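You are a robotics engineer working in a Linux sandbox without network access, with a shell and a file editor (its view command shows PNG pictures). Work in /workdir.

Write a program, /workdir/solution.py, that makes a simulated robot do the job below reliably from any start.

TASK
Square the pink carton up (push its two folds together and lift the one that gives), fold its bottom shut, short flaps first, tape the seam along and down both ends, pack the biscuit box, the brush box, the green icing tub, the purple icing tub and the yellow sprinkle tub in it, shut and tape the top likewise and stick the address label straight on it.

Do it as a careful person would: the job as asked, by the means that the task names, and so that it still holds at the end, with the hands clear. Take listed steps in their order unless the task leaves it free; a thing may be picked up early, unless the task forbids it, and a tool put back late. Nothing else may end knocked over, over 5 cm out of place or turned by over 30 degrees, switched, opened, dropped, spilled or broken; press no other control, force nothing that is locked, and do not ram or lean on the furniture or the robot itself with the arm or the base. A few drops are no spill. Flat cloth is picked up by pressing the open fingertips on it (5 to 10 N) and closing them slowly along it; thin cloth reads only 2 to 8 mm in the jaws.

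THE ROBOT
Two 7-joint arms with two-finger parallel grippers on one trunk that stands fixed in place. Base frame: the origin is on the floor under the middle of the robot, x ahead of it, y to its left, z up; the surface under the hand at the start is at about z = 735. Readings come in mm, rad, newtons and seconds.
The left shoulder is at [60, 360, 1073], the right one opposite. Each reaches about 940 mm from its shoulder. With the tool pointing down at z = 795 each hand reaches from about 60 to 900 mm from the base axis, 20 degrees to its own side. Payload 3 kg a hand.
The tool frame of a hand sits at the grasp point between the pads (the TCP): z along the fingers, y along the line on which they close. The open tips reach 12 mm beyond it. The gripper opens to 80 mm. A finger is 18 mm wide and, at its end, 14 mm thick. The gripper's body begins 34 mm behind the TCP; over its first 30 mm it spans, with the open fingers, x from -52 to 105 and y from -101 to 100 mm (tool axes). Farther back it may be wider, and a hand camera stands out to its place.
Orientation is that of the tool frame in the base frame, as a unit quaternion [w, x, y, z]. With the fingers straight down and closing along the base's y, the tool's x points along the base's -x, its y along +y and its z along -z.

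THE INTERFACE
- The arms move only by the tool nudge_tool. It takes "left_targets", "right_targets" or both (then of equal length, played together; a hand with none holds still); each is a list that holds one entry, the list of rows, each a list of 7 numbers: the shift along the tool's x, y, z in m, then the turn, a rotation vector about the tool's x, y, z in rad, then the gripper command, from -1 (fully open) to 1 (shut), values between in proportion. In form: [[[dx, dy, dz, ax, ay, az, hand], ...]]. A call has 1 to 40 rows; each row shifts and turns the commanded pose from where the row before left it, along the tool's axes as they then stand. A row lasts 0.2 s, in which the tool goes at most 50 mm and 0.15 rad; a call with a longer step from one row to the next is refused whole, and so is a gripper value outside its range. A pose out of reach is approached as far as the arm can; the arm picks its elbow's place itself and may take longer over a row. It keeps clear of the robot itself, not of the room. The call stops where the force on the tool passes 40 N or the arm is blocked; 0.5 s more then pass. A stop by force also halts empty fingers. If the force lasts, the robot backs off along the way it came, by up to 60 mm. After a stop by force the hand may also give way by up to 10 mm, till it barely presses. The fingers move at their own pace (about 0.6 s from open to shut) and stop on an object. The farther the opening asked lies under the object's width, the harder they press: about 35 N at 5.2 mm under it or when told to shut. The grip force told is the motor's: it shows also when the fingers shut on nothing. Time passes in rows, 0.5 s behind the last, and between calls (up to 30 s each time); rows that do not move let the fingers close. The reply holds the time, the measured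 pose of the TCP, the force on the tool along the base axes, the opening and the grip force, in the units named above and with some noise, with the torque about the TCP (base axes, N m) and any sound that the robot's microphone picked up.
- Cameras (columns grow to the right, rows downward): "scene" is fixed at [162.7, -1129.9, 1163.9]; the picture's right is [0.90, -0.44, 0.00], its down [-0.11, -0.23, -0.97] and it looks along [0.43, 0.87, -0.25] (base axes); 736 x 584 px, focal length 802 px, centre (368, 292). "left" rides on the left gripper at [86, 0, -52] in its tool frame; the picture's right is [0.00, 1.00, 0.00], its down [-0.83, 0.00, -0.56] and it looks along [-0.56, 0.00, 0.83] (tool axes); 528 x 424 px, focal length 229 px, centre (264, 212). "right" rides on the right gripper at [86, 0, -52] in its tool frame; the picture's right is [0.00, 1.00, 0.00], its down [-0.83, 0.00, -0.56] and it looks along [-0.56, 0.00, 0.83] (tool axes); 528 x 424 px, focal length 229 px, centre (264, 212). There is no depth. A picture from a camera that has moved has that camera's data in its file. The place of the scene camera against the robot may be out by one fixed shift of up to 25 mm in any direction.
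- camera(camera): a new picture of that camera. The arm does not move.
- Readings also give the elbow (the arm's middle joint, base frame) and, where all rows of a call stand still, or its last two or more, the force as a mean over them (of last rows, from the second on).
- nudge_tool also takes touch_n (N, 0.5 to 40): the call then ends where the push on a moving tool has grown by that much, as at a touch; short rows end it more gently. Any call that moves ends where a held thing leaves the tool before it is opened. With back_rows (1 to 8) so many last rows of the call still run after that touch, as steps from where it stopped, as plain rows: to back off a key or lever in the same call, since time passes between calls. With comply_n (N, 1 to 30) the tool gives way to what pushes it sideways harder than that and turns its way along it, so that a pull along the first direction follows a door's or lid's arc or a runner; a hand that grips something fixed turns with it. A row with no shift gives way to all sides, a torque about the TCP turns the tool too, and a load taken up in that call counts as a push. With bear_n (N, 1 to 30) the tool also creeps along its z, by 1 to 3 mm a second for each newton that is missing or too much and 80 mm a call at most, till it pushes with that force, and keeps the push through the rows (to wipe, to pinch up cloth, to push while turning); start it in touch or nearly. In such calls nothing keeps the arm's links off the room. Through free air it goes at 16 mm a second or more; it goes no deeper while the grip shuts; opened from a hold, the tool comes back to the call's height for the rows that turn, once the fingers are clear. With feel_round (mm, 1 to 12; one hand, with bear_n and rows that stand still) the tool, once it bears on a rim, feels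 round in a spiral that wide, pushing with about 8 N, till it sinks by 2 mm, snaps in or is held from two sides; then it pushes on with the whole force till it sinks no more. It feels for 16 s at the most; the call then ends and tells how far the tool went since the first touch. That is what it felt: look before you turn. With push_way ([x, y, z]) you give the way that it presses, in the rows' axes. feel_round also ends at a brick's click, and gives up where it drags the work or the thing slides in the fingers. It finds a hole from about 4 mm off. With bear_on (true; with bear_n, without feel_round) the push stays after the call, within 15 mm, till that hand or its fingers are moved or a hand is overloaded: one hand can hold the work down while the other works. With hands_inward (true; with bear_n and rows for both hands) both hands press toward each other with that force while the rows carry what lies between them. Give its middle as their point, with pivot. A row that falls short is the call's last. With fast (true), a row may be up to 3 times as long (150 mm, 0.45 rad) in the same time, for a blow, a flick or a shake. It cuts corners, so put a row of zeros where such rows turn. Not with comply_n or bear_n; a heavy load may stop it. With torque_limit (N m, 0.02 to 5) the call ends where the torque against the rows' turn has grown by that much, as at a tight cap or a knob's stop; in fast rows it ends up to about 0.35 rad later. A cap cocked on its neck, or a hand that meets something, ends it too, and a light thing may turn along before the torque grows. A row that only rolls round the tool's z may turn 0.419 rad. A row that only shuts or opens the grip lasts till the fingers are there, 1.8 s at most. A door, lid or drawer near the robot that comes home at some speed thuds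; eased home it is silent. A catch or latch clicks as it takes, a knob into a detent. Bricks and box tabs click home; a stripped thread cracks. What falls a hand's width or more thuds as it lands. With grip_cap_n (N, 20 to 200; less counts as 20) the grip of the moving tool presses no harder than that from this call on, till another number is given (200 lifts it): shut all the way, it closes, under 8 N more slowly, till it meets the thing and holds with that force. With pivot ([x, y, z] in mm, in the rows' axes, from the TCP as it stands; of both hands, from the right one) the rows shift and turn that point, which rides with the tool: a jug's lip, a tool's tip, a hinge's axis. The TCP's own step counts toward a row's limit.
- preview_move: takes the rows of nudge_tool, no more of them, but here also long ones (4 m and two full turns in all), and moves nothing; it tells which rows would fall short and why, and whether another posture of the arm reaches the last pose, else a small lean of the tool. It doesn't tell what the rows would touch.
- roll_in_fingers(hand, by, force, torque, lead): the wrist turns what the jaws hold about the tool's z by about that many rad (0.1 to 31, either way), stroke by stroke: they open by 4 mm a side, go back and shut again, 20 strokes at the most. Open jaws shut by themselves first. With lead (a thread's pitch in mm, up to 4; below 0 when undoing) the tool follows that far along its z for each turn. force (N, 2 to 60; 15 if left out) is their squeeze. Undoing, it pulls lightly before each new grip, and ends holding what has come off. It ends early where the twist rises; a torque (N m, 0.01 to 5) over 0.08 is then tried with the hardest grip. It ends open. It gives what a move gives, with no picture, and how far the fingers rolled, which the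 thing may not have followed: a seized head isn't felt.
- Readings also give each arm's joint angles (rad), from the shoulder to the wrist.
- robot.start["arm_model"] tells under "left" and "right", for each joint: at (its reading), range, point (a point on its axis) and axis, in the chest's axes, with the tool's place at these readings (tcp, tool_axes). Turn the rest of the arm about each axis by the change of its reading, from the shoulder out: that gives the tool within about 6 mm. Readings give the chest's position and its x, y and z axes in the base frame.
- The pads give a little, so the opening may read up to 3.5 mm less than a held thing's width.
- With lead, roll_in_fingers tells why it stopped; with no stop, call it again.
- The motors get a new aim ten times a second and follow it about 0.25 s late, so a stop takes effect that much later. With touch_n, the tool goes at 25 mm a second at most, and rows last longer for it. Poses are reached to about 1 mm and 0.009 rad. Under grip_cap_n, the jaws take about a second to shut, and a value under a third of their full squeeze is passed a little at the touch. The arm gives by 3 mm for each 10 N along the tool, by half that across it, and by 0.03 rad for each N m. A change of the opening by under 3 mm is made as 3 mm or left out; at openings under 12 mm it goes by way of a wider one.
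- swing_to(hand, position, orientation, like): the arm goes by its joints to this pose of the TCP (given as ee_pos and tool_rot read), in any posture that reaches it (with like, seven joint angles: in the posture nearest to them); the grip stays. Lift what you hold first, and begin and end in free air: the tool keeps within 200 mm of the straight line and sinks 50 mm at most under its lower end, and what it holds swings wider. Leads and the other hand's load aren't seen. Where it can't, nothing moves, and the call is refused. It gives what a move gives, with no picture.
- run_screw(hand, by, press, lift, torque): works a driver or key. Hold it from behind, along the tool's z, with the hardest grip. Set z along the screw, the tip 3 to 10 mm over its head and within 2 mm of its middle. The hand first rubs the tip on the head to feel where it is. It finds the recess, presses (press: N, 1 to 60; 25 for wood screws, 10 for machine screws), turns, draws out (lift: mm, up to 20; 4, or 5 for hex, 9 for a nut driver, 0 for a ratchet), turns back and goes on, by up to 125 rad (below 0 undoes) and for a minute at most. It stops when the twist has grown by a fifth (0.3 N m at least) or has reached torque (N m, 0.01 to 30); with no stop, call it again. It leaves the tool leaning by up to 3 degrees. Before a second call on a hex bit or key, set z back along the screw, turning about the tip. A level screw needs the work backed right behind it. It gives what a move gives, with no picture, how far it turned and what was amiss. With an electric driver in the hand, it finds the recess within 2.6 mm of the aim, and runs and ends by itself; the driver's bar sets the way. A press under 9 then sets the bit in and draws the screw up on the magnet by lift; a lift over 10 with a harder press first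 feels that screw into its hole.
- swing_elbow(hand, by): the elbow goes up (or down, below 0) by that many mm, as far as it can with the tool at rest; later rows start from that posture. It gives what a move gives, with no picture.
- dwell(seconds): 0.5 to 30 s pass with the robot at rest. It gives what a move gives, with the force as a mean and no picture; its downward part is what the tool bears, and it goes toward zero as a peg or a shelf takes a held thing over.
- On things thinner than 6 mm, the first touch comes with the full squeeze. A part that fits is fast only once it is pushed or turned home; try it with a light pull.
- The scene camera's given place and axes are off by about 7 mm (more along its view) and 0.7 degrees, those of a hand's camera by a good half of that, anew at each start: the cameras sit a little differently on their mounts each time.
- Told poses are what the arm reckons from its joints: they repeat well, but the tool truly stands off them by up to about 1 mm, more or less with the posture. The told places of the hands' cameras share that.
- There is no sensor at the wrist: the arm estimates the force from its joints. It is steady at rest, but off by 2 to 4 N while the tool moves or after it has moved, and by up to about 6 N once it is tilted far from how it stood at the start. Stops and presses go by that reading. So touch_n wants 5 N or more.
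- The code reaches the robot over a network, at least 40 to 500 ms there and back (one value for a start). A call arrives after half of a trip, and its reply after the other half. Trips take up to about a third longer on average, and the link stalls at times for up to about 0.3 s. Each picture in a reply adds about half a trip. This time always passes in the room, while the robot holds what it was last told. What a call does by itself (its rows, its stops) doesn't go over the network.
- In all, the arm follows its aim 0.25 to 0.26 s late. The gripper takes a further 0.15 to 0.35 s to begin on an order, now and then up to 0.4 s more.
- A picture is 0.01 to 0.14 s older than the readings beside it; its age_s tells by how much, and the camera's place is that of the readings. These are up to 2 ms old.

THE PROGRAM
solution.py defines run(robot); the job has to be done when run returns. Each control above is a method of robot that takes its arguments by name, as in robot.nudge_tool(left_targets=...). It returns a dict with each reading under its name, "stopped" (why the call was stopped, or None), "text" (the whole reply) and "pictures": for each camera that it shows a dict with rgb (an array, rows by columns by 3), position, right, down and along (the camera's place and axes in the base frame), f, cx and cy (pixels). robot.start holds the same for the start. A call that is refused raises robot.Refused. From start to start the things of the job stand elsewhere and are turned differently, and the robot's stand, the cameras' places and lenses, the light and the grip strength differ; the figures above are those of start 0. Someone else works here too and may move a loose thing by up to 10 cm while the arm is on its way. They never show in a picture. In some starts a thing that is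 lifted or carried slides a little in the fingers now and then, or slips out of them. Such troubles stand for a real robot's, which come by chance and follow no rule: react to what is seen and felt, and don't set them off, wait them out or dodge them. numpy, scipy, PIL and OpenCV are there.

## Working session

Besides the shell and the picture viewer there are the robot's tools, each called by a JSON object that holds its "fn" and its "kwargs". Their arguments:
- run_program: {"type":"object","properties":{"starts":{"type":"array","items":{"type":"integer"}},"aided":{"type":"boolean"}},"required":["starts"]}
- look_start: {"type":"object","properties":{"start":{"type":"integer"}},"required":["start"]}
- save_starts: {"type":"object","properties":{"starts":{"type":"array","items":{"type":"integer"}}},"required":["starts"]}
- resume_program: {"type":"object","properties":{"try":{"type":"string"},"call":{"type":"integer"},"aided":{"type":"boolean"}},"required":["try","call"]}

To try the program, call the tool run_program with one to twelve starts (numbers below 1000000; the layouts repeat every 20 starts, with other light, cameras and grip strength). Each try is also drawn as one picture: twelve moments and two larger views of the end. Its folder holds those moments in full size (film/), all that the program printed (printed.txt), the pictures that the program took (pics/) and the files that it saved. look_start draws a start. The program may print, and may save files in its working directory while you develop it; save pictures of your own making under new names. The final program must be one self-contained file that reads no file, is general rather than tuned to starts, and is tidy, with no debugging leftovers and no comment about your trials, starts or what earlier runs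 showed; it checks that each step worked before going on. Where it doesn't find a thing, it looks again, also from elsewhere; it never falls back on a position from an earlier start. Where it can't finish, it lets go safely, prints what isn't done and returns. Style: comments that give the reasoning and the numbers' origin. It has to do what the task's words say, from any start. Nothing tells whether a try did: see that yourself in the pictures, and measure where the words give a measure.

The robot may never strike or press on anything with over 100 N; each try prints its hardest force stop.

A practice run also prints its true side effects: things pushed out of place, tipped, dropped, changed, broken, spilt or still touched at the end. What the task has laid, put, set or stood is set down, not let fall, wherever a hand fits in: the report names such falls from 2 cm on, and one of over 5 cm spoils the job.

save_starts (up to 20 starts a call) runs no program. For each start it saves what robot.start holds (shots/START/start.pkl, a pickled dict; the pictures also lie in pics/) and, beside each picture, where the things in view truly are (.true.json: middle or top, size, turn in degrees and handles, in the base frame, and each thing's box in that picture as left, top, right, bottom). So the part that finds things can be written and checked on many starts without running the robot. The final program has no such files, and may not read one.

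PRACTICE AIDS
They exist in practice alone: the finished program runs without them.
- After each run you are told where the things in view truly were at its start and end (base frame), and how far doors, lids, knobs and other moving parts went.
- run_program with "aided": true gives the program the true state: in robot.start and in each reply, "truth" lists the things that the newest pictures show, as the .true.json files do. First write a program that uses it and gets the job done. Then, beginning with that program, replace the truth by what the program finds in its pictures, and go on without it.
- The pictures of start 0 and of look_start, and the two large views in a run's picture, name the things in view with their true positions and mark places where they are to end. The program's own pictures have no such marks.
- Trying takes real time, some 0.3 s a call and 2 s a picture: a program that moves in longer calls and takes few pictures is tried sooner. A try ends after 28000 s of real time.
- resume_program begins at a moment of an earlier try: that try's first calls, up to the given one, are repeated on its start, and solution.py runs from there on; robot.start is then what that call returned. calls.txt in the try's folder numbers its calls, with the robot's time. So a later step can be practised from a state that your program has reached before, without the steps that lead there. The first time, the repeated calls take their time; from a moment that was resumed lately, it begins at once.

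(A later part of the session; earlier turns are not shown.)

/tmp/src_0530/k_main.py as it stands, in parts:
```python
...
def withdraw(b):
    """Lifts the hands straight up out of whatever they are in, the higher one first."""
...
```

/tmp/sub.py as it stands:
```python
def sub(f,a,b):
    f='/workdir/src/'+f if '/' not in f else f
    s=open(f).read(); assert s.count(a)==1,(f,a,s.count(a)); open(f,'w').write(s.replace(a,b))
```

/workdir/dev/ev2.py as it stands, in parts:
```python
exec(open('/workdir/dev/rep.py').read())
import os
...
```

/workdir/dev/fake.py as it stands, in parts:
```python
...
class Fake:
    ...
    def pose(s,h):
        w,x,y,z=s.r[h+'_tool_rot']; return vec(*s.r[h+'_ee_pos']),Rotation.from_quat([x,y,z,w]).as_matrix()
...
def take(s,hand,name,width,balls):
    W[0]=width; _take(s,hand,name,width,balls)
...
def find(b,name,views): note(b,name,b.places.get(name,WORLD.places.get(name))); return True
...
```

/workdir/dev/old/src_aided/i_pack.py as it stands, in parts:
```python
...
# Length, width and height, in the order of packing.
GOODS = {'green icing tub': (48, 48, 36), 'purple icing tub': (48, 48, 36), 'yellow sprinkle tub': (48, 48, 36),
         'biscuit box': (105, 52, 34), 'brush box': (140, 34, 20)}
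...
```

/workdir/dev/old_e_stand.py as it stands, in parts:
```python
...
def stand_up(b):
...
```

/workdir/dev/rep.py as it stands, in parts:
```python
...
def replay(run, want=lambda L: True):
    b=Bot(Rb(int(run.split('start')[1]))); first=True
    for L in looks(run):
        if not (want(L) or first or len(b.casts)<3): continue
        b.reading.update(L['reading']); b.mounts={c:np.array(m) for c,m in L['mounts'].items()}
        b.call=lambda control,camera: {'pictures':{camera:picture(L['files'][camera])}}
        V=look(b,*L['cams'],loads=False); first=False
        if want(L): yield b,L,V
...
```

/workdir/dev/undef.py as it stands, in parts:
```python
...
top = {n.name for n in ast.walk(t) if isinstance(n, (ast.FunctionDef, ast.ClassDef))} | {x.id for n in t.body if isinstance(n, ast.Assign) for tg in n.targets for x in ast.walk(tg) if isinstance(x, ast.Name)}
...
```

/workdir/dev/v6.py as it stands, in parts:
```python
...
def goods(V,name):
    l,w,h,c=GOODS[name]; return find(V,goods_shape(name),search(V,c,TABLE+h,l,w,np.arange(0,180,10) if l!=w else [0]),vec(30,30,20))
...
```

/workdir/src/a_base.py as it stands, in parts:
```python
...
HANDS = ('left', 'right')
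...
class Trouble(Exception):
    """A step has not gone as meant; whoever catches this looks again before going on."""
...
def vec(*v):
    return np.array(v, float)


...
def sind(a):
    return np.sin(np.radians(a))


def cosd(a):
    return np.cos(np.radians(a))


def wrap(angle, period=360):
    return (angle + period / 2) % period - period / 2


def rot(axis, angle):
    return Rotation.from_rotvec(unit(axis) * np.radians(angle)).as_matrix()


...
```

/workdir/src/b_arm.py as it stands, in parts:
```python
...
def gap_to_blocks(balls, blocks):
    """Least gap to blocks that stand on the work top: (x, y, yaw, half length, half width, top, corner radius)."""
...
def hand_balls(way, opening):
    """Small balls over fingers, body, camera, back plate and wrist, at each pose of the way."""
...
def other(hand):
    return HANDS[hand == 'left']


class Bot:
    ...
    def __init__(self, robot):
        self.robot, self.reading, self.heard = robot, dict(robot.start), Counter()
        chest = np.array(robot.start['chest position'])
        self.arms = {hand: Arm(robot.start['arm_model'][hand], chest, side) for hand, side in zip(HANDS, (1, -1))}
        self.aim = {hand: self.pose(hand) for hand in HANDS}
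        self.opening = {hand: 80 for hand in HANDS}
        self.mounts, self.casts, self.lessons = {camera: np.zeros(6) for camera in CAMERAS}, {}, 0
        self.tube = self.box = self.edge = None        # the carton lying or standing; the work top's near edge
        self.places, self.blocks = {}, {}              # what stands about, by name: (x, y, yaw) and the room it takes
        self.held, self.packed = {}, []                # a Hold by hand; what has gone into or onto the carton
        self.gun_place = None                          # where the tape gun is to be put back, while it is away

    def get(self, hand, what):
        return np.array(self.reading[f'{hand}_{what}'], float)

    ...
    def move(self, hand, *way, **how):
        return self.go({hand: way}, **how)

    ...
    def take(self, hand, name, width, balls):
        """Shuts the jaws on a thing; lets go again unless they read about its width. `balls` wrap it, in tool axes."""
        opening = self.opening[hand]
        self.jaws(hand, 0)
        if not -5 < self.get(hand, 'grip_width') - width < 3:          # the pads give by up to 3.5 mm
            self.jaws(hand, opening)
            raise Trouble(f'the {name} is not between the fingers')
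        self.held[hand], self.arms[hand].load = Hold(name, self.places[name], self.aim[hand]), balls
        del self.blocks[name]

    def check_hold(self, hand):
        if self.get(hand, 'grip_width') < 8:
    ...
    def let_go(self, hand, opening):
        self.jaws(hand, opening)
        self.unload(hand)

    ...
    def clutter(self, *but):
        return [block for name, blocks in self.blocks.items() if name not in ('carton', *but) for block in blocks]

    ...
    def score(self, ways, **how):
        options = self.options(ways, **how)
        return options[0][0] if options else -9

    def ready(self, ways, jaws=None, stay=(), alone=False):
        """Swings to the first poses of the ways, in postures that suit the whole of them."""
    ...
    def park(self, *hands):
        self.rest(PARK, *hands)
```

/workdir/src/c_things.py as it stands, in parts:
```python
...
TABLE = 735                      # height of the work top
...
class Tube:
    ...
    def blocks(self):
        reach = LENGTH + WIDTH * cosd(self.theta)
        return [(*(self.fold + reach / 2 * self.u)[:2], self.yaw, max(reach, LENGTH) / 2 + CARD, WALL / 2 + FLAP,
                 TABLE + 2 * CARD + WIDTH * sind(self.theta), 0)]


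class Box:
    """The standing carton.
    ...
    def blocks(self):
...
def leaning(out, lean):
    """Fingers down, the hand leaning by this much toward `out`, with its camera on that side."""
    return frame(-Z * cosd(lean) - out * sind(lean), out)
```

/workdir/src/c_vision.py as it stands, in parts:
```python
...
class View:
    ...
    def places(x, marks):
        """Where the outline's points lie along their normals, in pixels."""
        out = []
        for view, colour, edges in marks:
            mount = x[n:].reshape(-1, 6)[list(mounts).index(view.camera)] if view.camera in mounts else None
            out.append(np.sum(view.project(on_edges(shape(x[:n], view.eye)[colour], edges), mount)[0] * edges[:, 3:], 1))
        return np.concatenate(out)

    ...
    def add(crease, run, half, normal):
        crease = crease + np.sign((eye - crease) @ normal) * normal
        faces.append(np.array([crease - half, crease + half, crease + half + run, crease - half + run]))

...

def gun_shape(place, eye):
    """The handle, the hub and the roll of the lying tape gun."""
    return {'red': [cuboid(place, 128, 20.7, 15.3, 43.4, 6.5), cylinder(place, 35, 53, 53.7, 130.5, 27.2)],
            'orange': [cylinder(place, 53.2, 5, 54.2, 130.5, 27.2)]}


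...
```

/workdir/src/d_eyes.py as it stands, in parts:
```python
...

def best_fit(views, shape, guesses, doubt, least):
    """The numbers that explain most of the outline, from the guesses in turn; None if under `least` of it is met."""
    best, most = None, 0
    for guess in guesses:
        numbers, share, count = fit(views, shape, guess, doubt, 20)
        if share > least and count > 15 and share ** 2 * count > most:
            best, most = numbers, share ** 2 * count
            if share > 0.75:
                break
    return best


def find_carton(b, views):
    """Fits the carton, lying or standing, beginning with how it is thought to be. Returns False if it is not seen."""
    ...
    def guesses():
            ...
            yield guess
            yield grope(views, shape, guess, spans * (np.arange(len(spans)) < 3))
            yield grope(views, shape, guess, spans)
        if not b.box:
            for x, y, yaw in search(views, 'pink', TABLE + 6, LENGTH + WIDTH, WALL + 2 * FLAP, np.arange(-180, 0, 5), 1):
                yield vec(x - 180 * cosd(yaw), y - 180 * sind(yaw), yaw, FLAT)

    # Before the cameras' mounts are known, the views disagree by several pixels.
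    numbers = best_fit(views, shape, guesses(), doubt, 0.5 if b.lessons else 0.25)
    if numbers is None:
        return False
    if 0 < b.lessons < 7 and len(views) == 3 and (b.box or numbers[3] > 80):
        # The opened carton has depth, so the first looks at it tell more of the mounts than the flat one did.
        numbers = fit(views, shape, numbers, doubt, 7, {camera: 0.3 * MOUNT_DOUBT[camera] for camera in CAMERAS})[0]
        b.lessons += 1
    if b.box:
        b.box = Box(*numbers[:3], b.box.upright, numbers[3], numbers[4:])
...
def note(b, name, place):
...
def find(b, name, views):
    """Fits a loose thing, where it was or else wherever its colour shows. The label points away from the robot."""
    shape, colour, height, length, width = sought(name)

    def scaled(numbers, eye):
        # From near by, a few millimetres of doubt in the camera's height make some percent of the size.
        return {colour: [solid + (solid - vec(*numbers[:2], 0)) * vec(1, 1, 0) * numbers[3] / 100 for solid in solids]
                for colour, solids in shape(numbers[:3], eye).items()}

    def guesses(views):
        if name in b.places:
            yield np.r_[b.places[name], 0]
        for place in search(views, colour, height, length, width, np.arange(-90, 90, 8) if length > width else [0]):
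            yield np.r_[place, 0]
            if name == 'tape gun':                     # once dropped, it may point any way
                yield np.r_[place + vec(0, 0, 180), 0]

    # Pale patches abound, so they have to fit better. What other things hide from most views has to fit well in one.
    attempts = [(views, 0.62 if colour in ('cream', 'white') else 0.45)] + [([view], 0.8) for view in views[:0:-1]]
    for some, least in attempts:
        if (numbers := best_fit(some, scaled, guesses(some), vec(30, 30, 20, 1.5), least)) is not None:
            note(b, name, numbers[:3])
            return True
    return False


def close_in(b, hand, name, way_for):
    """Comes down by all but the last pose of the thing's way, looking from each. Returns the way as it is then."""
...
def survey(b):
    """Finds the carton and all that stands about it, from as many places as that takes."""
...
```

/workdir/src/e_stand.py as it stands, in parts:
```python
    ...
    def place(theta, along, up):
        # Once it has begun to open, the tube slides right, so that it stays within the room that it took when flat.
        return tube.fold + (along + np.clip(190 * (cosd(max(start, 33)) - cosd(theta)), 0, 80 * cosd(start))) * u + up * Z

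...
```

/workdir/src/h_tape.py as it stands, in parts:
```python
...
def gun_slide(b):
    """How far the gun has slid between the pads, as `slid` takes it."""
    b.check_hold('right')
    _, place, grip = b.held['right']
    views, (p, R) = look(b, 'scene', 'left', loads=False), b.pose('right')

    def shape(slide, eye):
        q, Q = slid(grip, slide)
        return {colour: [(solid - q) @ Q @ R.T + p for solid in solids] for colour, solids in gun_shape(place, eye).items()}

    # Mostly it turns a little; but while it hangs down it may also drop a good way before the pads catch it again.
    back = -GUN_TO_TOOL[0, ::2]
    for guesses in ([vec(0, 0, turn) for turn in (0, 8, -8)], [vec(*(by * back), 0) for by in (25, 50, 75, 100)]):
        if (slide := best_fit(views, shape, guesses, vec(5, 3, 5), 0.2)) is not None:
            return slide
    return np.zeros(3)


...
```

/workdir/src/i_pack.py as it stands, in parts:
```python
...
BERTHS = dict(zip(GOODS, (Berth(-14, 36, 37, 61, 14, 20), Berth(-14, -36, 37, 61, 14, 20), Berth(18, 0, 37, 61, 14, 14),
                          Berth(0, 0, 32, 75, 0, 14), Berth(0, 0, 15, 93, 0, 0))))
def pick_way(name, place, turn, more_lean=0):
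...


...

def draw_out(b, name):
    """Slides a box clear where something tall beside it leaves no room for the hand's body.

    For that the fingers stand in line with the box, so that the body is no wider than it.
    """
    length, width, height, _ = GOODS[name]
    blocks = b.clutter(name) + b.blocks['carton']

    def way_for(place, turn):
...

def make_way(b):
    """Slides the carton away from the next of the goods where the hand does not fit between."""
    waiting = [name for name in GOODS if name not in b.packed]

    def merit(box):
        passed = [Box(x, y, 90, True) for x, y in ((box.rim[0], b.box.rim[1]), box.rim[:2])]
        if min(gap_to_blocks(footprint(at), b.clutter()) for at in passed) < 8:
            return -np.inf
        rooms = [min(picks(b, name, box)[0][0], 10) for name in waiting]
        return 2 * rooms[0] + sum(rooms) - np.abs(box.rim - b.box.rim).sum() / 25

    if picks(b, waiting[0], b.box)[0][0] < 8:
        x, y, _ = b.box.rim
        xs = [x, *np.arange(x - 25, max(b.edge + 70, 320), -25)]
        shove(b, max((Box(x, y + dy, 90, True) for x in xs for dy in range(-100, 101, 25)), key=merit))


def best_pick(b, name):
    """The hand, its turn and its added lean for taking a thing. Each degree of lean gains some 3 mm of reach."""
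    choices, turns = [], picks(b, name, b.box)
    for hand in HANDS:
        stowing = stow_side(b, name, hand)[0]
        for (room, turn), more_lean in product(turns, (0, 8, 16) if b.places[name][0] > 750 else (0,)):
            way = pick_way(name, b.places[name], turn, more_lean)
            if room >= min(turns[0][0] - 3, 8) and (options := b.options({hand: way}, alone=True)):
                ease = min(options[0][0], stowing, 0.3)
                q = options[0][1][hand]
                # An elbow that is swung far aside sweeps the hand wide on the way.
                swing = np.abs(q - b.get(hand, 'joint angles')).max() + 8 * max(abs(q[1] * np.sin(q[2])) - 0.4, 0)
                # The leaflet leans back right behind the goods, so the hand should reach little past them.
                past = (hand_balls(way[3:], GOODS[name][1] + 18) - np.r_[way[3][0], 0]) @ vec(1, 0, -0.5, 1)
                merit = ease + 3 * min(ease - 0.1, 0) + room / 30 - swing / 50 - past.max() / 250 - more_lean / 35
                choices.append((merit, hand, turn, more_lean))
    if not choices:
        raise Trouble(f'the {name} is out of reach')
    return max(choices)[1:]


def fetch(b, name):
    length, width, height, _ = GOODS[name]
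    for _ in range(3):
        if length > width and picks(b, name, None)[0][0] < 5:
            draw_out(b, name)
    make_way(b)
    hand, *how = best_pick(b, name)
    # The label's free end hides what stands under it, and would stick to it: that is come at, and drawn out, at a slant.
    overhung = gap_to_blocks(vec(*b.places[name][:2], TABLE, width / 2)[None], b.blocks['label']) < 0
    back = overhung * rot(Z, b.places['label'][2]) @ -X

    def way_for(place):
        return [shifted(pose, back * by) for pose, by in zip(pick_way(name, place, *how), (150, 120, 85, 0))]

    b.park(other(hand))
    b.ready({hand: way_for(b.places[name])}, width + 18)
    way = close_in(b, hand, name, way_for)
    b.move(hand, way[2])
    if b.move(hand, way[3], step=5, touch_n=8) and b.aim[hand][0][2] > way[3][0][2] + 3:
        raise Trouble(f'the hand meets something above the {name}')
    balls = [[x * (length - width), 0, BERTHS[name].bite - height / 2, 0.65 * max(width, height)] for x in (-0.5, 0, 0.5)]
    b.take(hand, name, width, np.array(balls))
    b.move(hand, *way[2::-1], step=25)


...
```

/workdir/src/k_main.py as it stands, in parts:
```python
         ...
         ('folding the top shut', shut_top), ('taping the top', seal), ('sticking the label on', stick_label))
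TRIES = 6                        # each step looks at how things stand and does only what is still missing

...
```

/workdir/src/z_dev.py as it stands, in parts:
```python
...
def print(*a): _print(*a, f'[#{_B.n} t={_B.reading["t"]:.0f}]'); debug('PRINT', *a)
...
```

View /tmp/m.png

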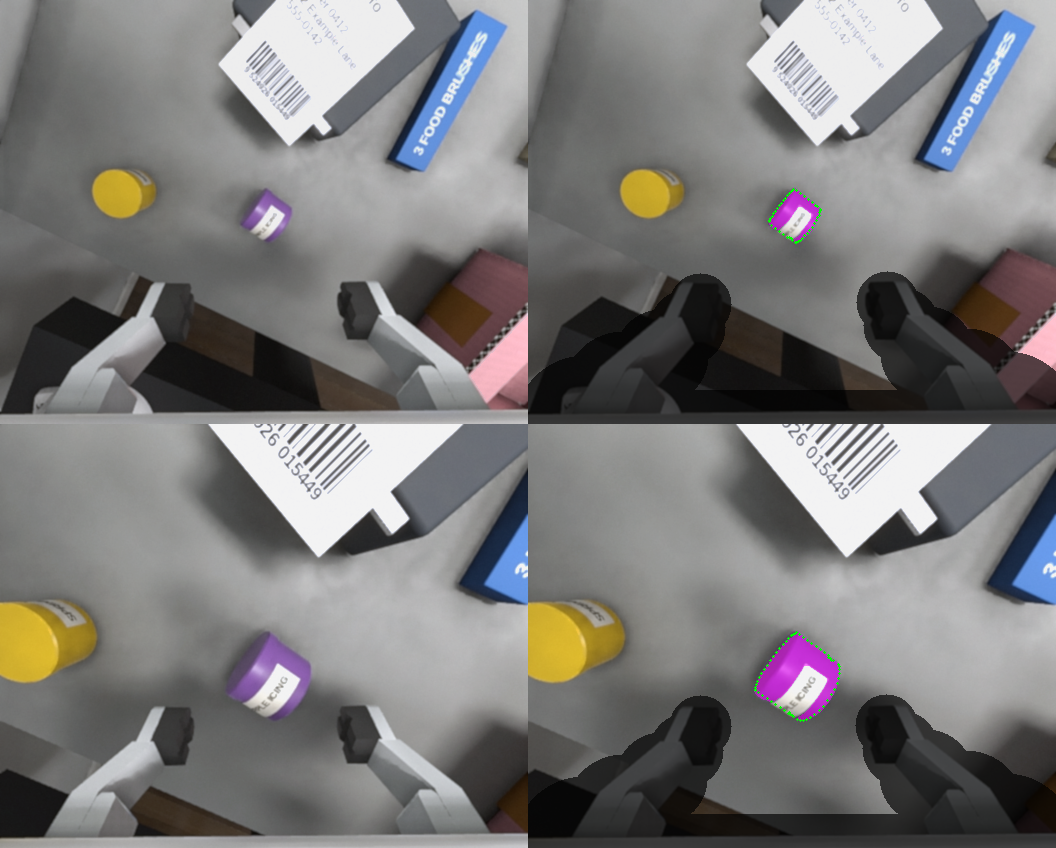

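```bash
cd /workdir; grep -n "best_fit" src/*.py | cut -c1-140; cat > /tmp/ed.py <<'E'
exec(open('/tmp/sub.py').read())
sub('b_arm.py', """        self.gun_place = None                          # where the tape gun is to be put back, while it is away
""", """        self.taken, self.fallen = {}, set()            # where each thing was first taken from; tubs on their sides
        self.gun_place = None                          # where the tape gun is to be put back, while it is away
""")
sub('b_arm.py', """        del self.blocks[name]

    def check_hold""", """        self.taken.setdefault(name, self.places[name])
        del self.blocks[name]

    def check_hold""")
sub('c_vision.py', '''def gun_shape(place, eye):''', '''def fallen_shape(colour):
    """A tub on its side, along the yaw. The fourth number is its taper: the lid's radius is 2.6 mm more than the base's."""
    def shape(numbers, eye):
        rings = [(17 * end, (22.4 + end * numbers[3]) * cosd(a), 24 + (22.4 + end * numbers[3]) * sind(a))
                 for a in range(0, 360, 10) for end in (-1, 1)]
        return {colour: [np.array(rings) @ rot(Z, numbers[2]).T + vec(*numbers[:2], TABLE)]}

    return shape


def gun_shape(place, eye):''')
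sub('d_eyes.py', '''def best_fit(views, shape, guesses, doubt, least):
    """The numbers that explain most of the outline, from the guesses in turn; None if under `least` of it is met."""
''', '''def best_fit(views, shape, guesses, doubt, least):
    """The numbers that explain most of the outline, and how much; None if no guess leads to `least` of it being met."""
''')
sub('d_eyes.py', """                break
    return best

""", """                break
    return best, most

""")
sub('d_eyes.py', "    numbers = best_fit(views, shape, guesses(), doubt, 0.5 if b.lessons else 0.25)", "    numbers, _ = best_fit(views, shape, guesses(), doubt, 0.5 if b.lessons else 0.25)")
sub('d_eyes.py', """        if (numbers := best_fit(some, scaled, guesses(some), vec(30, 30, 20, 1.5), least)) is not None:
            note(b, name, numbers[:3])
""", """        numbers, merit = best_fit(some, scaled, guesses(some), vec(30, 30, 20, 1.5), least)
        b.fallen.discard(name)
        if length == width and name in b.taken:        # a tub that has been dropped may lie on its side
            turned = (guess + vec(0, 0, turn, 0) for guess in guesses(some) for turn in range(0, 180, 30))
            lying, more = best_fit(some, fallen_shape(colour), turned, vec(30, 30, 30, 2), least)
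            if more > merit:
                numbers = lying + vec(0, 0, 180 * (lying[3] < 0), 0)       # the yaw is to point to the lid
                b.fallen.add(name)
        if numbers is not None:
            note(b, name, numbers[:3])
""")
sub('h_tape.py', "if (slide := best_fit(views, shape, guesses, vec(5, 3, 5), 0.2)) is not None:", "if (slide := best_fit(views, shape, guesses, vec(5, 3, 5), 0.2)[0]) is not None:")
E
python3 /tmp/ed.py; cat src/j_label.py
```

```text
src/d_eyes.py:25:def best_fit(views, shape, guesses, doubt, least):
src/d_eyes.py:57:    numbers = best_fit(views, shape, guesses(), doubt, 0.5 if b.lessons else 0.25)
src/d_eyes.py:128:        if (numbers := best_fit(some, scaled, guesses(some), vec(30, 30, 20, 1.5), least)) is not None:
src/h_tape.py:45:        if (slide := best_fit(views, shape, guesses, vec(5, 3, 5), 0.2)) is not None:
src/j_label.py:102:    return best_fit(views[1:], label_shape(b.box.top[2]), guesses, vec(30, 30, 20), 0.5)


# ---------------------------------------------------------------- the address label

LABEL_BITE = 17                  # how much of the label's free end the fingers take


def pinching(tip, way, pitch):
    """The left hand's pose that holds the label at this point, running along `way` and down by `pitch`.

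    The fingers cross the label at 35 degrees. Straight along it, the wrist would be stretched and could not turn.
    """
    R = frame(way * cosd(pitch) - Z * sind(pitch), np.cross(Z, way)) @ rot(Y, 35)
    return tip - R[:, 2] * TIP, R


def peel_way(place):
    """Gets under the end that overhangs the feeder, lifts that stiff end as the jaws shut, and draws the label off."""
    way = rot(Z, place[2]) @ X
    tip = vec(*place[:2], FEEDER_TOP) - way * (LABEL_LENGTH / 2 - LABEL_BITE)
    return [pinching(tip + Z * up - way * back, way, pitch) for back, up, pitch in
            ((50, 130, 35), (50, 35, 35), (0, 7, 35), (0, 17, 35), (20, 55, 35), (0, 200, 85))]


def label_spot(box, along):
    # As on the leaflet: in the middle of one long flap's length, 33 mm beside the seam.
    return box.top + 33 * box.f + along * box.s


def lay_way(box):
    """The hanging end lands first; the hand then draws back and down, so that the label trails and cannot curl under.

    Held flatter than this, the wrist would be stretched and the elbow would swing out to the wall.
    """
    return [pinching(label_spot(box, along) + up * Z, -box.s, pitch) for along, up, pitch in
            ((50, 190, 85), (-21, 122, 65), (-21, 90, 65), (-2, 79, 65), (17, 59, 65), (28, 39, 65), (35, 23, 65))]


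def press_way(box, along, lean):
    pose = tip_pose(label_spot(box, along), leaning(-box.s, lean), 1 if lean else 0)
    return [shifted(pose, up * Z) for up in (10, -8)]


def press(b, way):
    """Comes down to a touch and 3 mm on, which is some 10 N."""
    b.move('right', way[0], step=20)
    b.move('right', way[1], touch_n=6)
    b.shift('right', -3 * Z, still=3)


def peel(b):
    b.park('right')
    b.ready({'left': peel_way(b.places['label']) + lay_way(b.box)}, 50)
    close_in(b, 'left', 'label', lambda place: peel_way(place)[:3])
    way = peel_way(b.places['label'])
    b.move('left', way[1])
    b.move('left', way[2], step=6, still=1)
    b.jaws('left', 14)
    b.move('left', way[3], step=4, still=4, jaws=0)
    b.held['left'] = Hold('label', b.places['label'], way[3])
    b.move('left', way[4], step=6)
    b.move('left', way[5], lay_way(b.box)[0], step=25)


def lay_label(b):
    """The right hand pins the label's far end before the left one lets go; it would else follow the fingers."""
    way = lay_way(b.box)
    if b.score({'left': way}, stay=('left',), alone=True) < 0.25:
        with suppress(Trouble):
            b.ready({'left': way})                         # the long way here has let the posture drift
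    watch = shifted(press_way(b.box, -45, 35)[0], 130 * Z - 70 * b.box.s)
    b.ready({'left': way + way[-1:], 'right': [watch] * len(way) + press_way(b.box, -30, 55)[1:]}, 36, stay=('left',))
    box = see_carton(b, 'scene', 'right')
    way = lay_way(box)
    b.move('left', *way[:2], step=15)
    b.move('left', *way[2:], step=5)
    first, second = (press_way(box, along, 55) for along in (-46, -30))
    press(b, first)
    b.move('right', first[0])
    press(b, second)
    b.let_go('left', 8)
    b.packed.append('label')
    b.move('left', pinching(label_spot(box, 60) + 43 * Z, -box.s, 65), step=3)
    b.move('left', shifted(way[0], 50 * box.s))
    b.move('right', second[0])


def rub_label(b):
    b.park('left')
    for along in (-8, 18, 44, -40):
        way = press_way(b.box, along, 0)
        press(b, way)
        b.move('right', way[0])
    b.shift('right', 150 * Z)


def label_on_top(b):
    """The label's (x, y, yaw) on the carton, or None."""
    b.home()
    views, guess = look(b), vec(*label_spot(b.box, 0)[:2], b.box.yaw)
    guesses = [guess + np.r_[along * b.box.s[:2], 0] for along in (0, -25, 25)]
    return best_fit(views[1:], label_shape(b.box.top[2]), guesses, vec(30, 30, 20), 0.5)


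def stick_label(b):
    if b.held or label_on_top(b) is None:
        if not b.held:
            recentre(b)
            peel(b)
        lay_label(b)
    else:
        b.ready({'right': [shifted(press_way(b.box, 0, 0)[0], 150 * Z), *press_way(b.box, 0, 0)]}, 36)
    rub_label(b)
    place = label_on_top(b)
    if place is None:
        raise Trouble('the label is not seen on the carton')
    if abs(place[2] - b.box.yaw) > 10:
        print(f'The label is {abs(place[2] - b.box.yaw):.0f} degrees off straight.')
```

```bash
cd /workdir; cat > /tmp/ed.py <<'E'
exec(open('/tmp/sub.py').read())
sub('j_label.py', "guesses, vec(30, 30, 20), 0.5)", "guesses, vec(30, 30, 20), 0.5)[0]")
sub('i_pack.py', '''def make_way(b):''', '''def stand_up(b, name):
    """Takes a fallen tub by its round sides and tips it toward its base. From 37 degrees on it comes upright by itself.

    It is tipped by 65. With the camera on the lid's side or the other, these leans keep the hand off the work top.
    """
    leans, yaw = {1: (15, -50), -1: (-38, 27)}, b.places[name][2]
    blocks = b.clutter(name) + b.blocks['carton']

    def way_for(place, yaw, side, stage):
        R = leaning(side * rot(Z, yaw) @ X, leans[side][stage])
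        return [(vec(*place[:2], TABLE + 24 + rise) - 5 * R[:, 2], R) for rise in (200, 120, 55, 0)]

    def merit(hand, way):
        balls = hand_balls(way[2:], 66)
        return (min(b.score({hand: way}, alone=True), 0.25) + min(gap_to_blocks(balls, blocks), 12) / 30
                - reach_past(way[3], balls) / 500)

    hand, side = max(product(HANDS, leans), key=lambda c: merit(c[0], way_for(b.places[name], yaw, c[1], 0)))
    spot, turn = max(product((b.places[name], b.taken[name]), range(-135, 181, 45)),
                     key=lambda c: merit(hand, way_for(*c, side, 1)))
    b.park(other(hand))
    b.ready({hand: way_for(b.places[name], yaw, side, 0)}, 66)
    # Which end is the lid has been seen from near by; these looks only follow the tub's axis.
    way = close_in(b, hand, name, lambda place: way_for(place, yaw + wrap(place[2] - yaw, 180), side, 0))
    grasp(b, hand, name, way, np.array([[0, 0, 5, 30]]))
    way = way_for(spot, turn, side, 1)
    b.ready({hand: way})
    b.check_hold(hand)
    b.move(hand, way[2], step=20)
    b.move(hand, way[3], step=5, touch_n=7)
    b.let_go(hand, 70)
    note(b, name, spot)
    b.move(hand, way[0], step=20)


def make_way(b):''')
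sub('i_pack.py', '''def draw_out(b, name):''', '''def reach_past(pose, balls):
    """How far the hand reaches past the pose toward the leaflet, which leans back right behind the goods."""
    return ((balls - np.r_[pose[0], 0]) @ vec(1, 0, -0.5, 1)).max()


def grasp(b, hand, name, way, balls):
    """Comes down the last of the way, takes the thing and lifts it."""
    b.move(hand, way[2])
    if b.move(hand, way[3], step=5, touch_n=8) and b.aim[hand][0][2] > way[3][0][2] + 3:
        raise Trouble(f'the hand meets something above the {name}')
    b.take(hand, name, GOODS[name][1], balls)
    b.move(hand, *way[2::-1], step=25)


def draw_out(b, name):''')
sub('i_pack.py', '''                # The leaflet leans back right behind the goods, so the hand should reach little past them.
                past = (hand_balls(way[3:], GOODS[name][1] + 18) - np.r_[way[3][0], 0]) @ vec(1, 0, -0.5, 1)
                merit = ease + 3 * min(ease - 0.1, 0) + room / 30 - swing / 50 - past.max() / 250 - more_lean / 35
''', '''                past = reach_past(way[3], hand_balls(way[3:], GOODS[name][1] + 18))
                merit = ease + 3 * min(ease - 0.1, 0) + room / 30 - swing / 50 - past / 250 - more_lean / 35
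''')
sub('i_pack.py', '''    b.move(hand, way[2])
    if b.move(hand, way[3], step=5, touch_n=8) and b.aim[hand][0][2] > way[3][0][2] + 3:
        raise Trouble(f'the hand meets something above the {name}')
    balls = [[x * (length - width), 0, BERTHS[name].bite - height / 2, 0.65 * max(width, height)] for x in (-0.5, 0, 0.5)]
    b.take(hand, name, width, np.array(balls))
    b.move(hand, *way[2::-1], step=25)
''', '''    if name in b.fallen:
        b.move(hand, *way[1::-1])
        stand_up(b, name)
        raise Trouble(f'the {name} had fallen over and has been stood up')
    balls = [[x * (length - width), 0, BERTHS[name].bite - height / 2, 0.65 * max(width, height)] for x in (-0.5, 0, 0.5)]
    grasp(b, hand, name, way, np.array(balls))
''')
sub('k_main.py', "TRIES = 6 ", "TRIES = 8 ")
E
python3 /tmp/ed.py
cat > dev/e36.py <<'E'

def lay_down(b, name, rng):
    blocks = b.clutter(name) + b.blocks['carton']
    def wf(place, yaw, lean, h):
        R = leaning(rot(Z, yaw) @ X, lean)
        return [(vec(*place[:2], TABLE + h + rise) - 5 * R[:, 2], R) for rise in (200, 120, 55, 0)]
    def merit(hand, way):
        balls = hand_balls(way[2:], 66)
        return min(b.score({hand: way}, alone=True), 0.25) + min(gap_to_blocks(balls, blocks), 12) / 30 - reach_past(way[3], balls) / 500
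    hand, yaw = max(product(HANDS, range(-90, 91, 45)), key=lambda c: merit(c[0], wf(b.places[name], c[1], -48, 20)))
    b.park(other(hand)); b.ready({hand: wf(b.places[name], yaw, -48, 20)}, 66)
    way = close_in(b, hand, name, lambda p: wf(p, yaw, -48, 20))
    grasp(b, hand, name, way, np.array([[0, 0, 5, 30]]))
    p0 = b.places[name]
    cands = [(p0 + vec(rng.uniform(-60, 20), rng.uniform(-60, 60), 0), rng.uniform(-180, 180)) for _ in range(5)]
    p, yaw = max(cands, key=lambda c: merit(hand, wf(*c, 28, 27)))
    way = wf(p, yaw, 28, 27); b.ready({hand: way}); b.move(hand, way[2], step=20); b.move(hand, way[3], step=5, touch_n=7)
    b.let_go(hand, 70); b.move(hand, way[0], step=20); b.withdraw()
    print('laid', name, p[:2], 'lid yaw', round(yaw))

def trial(b, name):
    if not getattr(b, 'laid', None) == name:
        b.laid = name; lay_down(b, name, np.random.default_rng(int(b.places[name][0] * 10))); survey(b)
        print('survey', b.places[name], b.fallen, b.truth.get(name, {}).get('tilt'))
    c = b.blocks['carton'][0]
    b.box = Box(c[0], c[1], 90, True)
    try:
        hand, *how = best_pick(b, name)
    finally: b.box = None
    b.park(other(hand)); b.ready({hand: pick_way(name, b.places[name], *how)}, 66)
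    way = close_in(b, hand, name, lambda p: pick_way(name, p, *how))
    t = b.truth.get(name, {})
    print('close', b.places[name], name in b.fallen, 'true', t.get('centre'), t.get('tilt'))
    b.move(hand, *way[1::-1])
    if name in b.fallen:
        stand_up(b, name); raise Trouble('stood up')

STEPS = (STEPS[0], *((n, partial(trial, name=n)) for n in list(GOODS)[:3]))
TRIES = 4
E
dev/b.sh e36; python3 dev/undef.py; cat dev/b.sh
cat > /tmp/l4.py <<'E'
exec(open('/workdir/dev/rep.py').read())
name='purple icing tub'
for b,L,V in replay('088_start321', lambda L: L['n']>298 and L['n']<425):
    b.taken[name]=0; b.places.setdefault(name,vec(403,297,0)); t0=time.time()
    ok=find(b,name,V); t=L['truth'].get(name,{}); print(L['n'],L['cams'],ok,b.places[name],name in b.fallen,t.get('centre'),t.get('tilt'),round(time.time()-t0,1))
E
python3 /tmp/l4.py
```

```text
undefined set()
unused {'__init__', '_'}
long [(2235, 188), (2236, 224), (2238, 177), (2253, 161), (2254, 193), (2263, 152), (2272, 137), (2278, 197), (2283, 239), (2287, 156), (2288, 173), (2293, 195), (2298, 158), (2318, 137)]
#!/bin/bash
# b.sh final | b.sh [experiment]
cd /workdir
if [ "$1" = final ]; then cat src/[a-y]_*.py > solution.py; else cat src/[a-z]_*.py ${1:+dev/$1.py} > solution.py; fi
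python3 -m py_compile solution.py
301 ['right'] True [402.6 296.1   0.2] False [404.0, 297.0, 753.0] 0 0.1
303 ['right'] True [402.9 296.7   0.3] False [404.0, 297.0, 753.0] 0 0.3
305 ['right'] True [402.6 296.4   0.7] False [404.0, 297.0, 753.0] 0 0.3
314 ['scene', 'left', 'right'] True [439.1 306.9  82.2] True [441.0, 307.0, 759.0] 88 0.9
318 ['left', 'right'] True [440.7 309.9   8. ] True [441.0, 307.0, 759.0] 88 0.7
322 ['left', 'right'] True [438.2 312.    8.5] False [441.0, 307.0, 759.0] 88 0.1
326 ['left', 'right'] True [439.2 309.5 259.4] True [441.0, 307.0, 759.0] 88 0.1
330 ['left', 'right'] True [439.9 305.2 442. ] True [441.0, 307.0, 759.0] 88 0.6
334 ['left', 'right'] True [439.5 306.6 442.9] True [441.0, 307.0, 759.0] 88 0.1
339 ['right'] True [439.8 306.7 443.3] True [441.0, 307.0, 759.0] 88 0.1
344 ['scene', 'left', 'right'] True [439.2 306.7 442.5] True [441.0, 307.0, 759.0] 88 0.9
348 ['left', 'right'] True [444.9 311.2 172.5] True [441.0, 307.0, 759.0] 88 0.6
352 ['left', 'right'] True [439.1 307.9 442.1] True [441.0, 307.0, 759.0] 88 0.1
356 ['left', 'right'] True [439.  308.9 623.6] True [441.0, 307.0, 759.0] 88 0.1
360 ['left', 'right'] True [439.  305.7 801.6] True [441.0, 307.0, 759.0] 88 0.7
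364 ['right'] True [439.3 304.8 803. ] True [441.0, 307.0, 759.0] 88 0.1
366 ['right'] True [439.5 305.3 802.2] True [441.0, 307.0, 759.0] 88 0.1
368 ['right'] True [439.5 306.4 800.9] True [441.0, 307.0, 759.0] 88 0.1
378 ['scene', 'left', 'right'] True [440.4 307.1 802.7] True [442.0, 307.0, 759.0] 88 0.9
382 ['left', 'right'] True [446.6 312.7 891.5] True [442.0, 307.0, 759.0] 88 0.6
386 ['left', 'right'] True [ 441.1  308.2 1161.7] True [442.0, 307.0, 759.0] 88 0.1
390 ['left', 'right'] True [ 440.8  309.2 1342.1] True [442.0, 307.0, 759.0] 88 0.1
394 ['left', 'right'] False [ 440.8  309.2 1342.1] False [442.0, 307.0, 759.0] 88 0.9
398 ['right'] True [ 441.   305.4 1523.2] True [442.0, 307.0, 759.0] 88 0.1
400 ['right'] True [ 441.1  305.3 1523.7] True [442.0, 307.0, 759.0] 88 0.1
406 ['scene', 'left', 'right'] True [ 440.3  307.3 1522.9] True [442.0, 307.0, 759.0] 88 0.9
410 ['left', 'right'] True [443.9 311.    1. ] True [442.0, 307.0, 759.0] 88 0.5
414 ['left', 'right'] True [440.5 308.5  80.8] True [442.0, 307.0, 759.0] 88 0.1
418 ['right'] True [441.3 305.4  83. ] True [442.0, 307.0, 759.0] 88 0.1
420 ['right'] True [441.  305.4  83.6] True [442.0, 307.0, 759.0] 88 0.1
```

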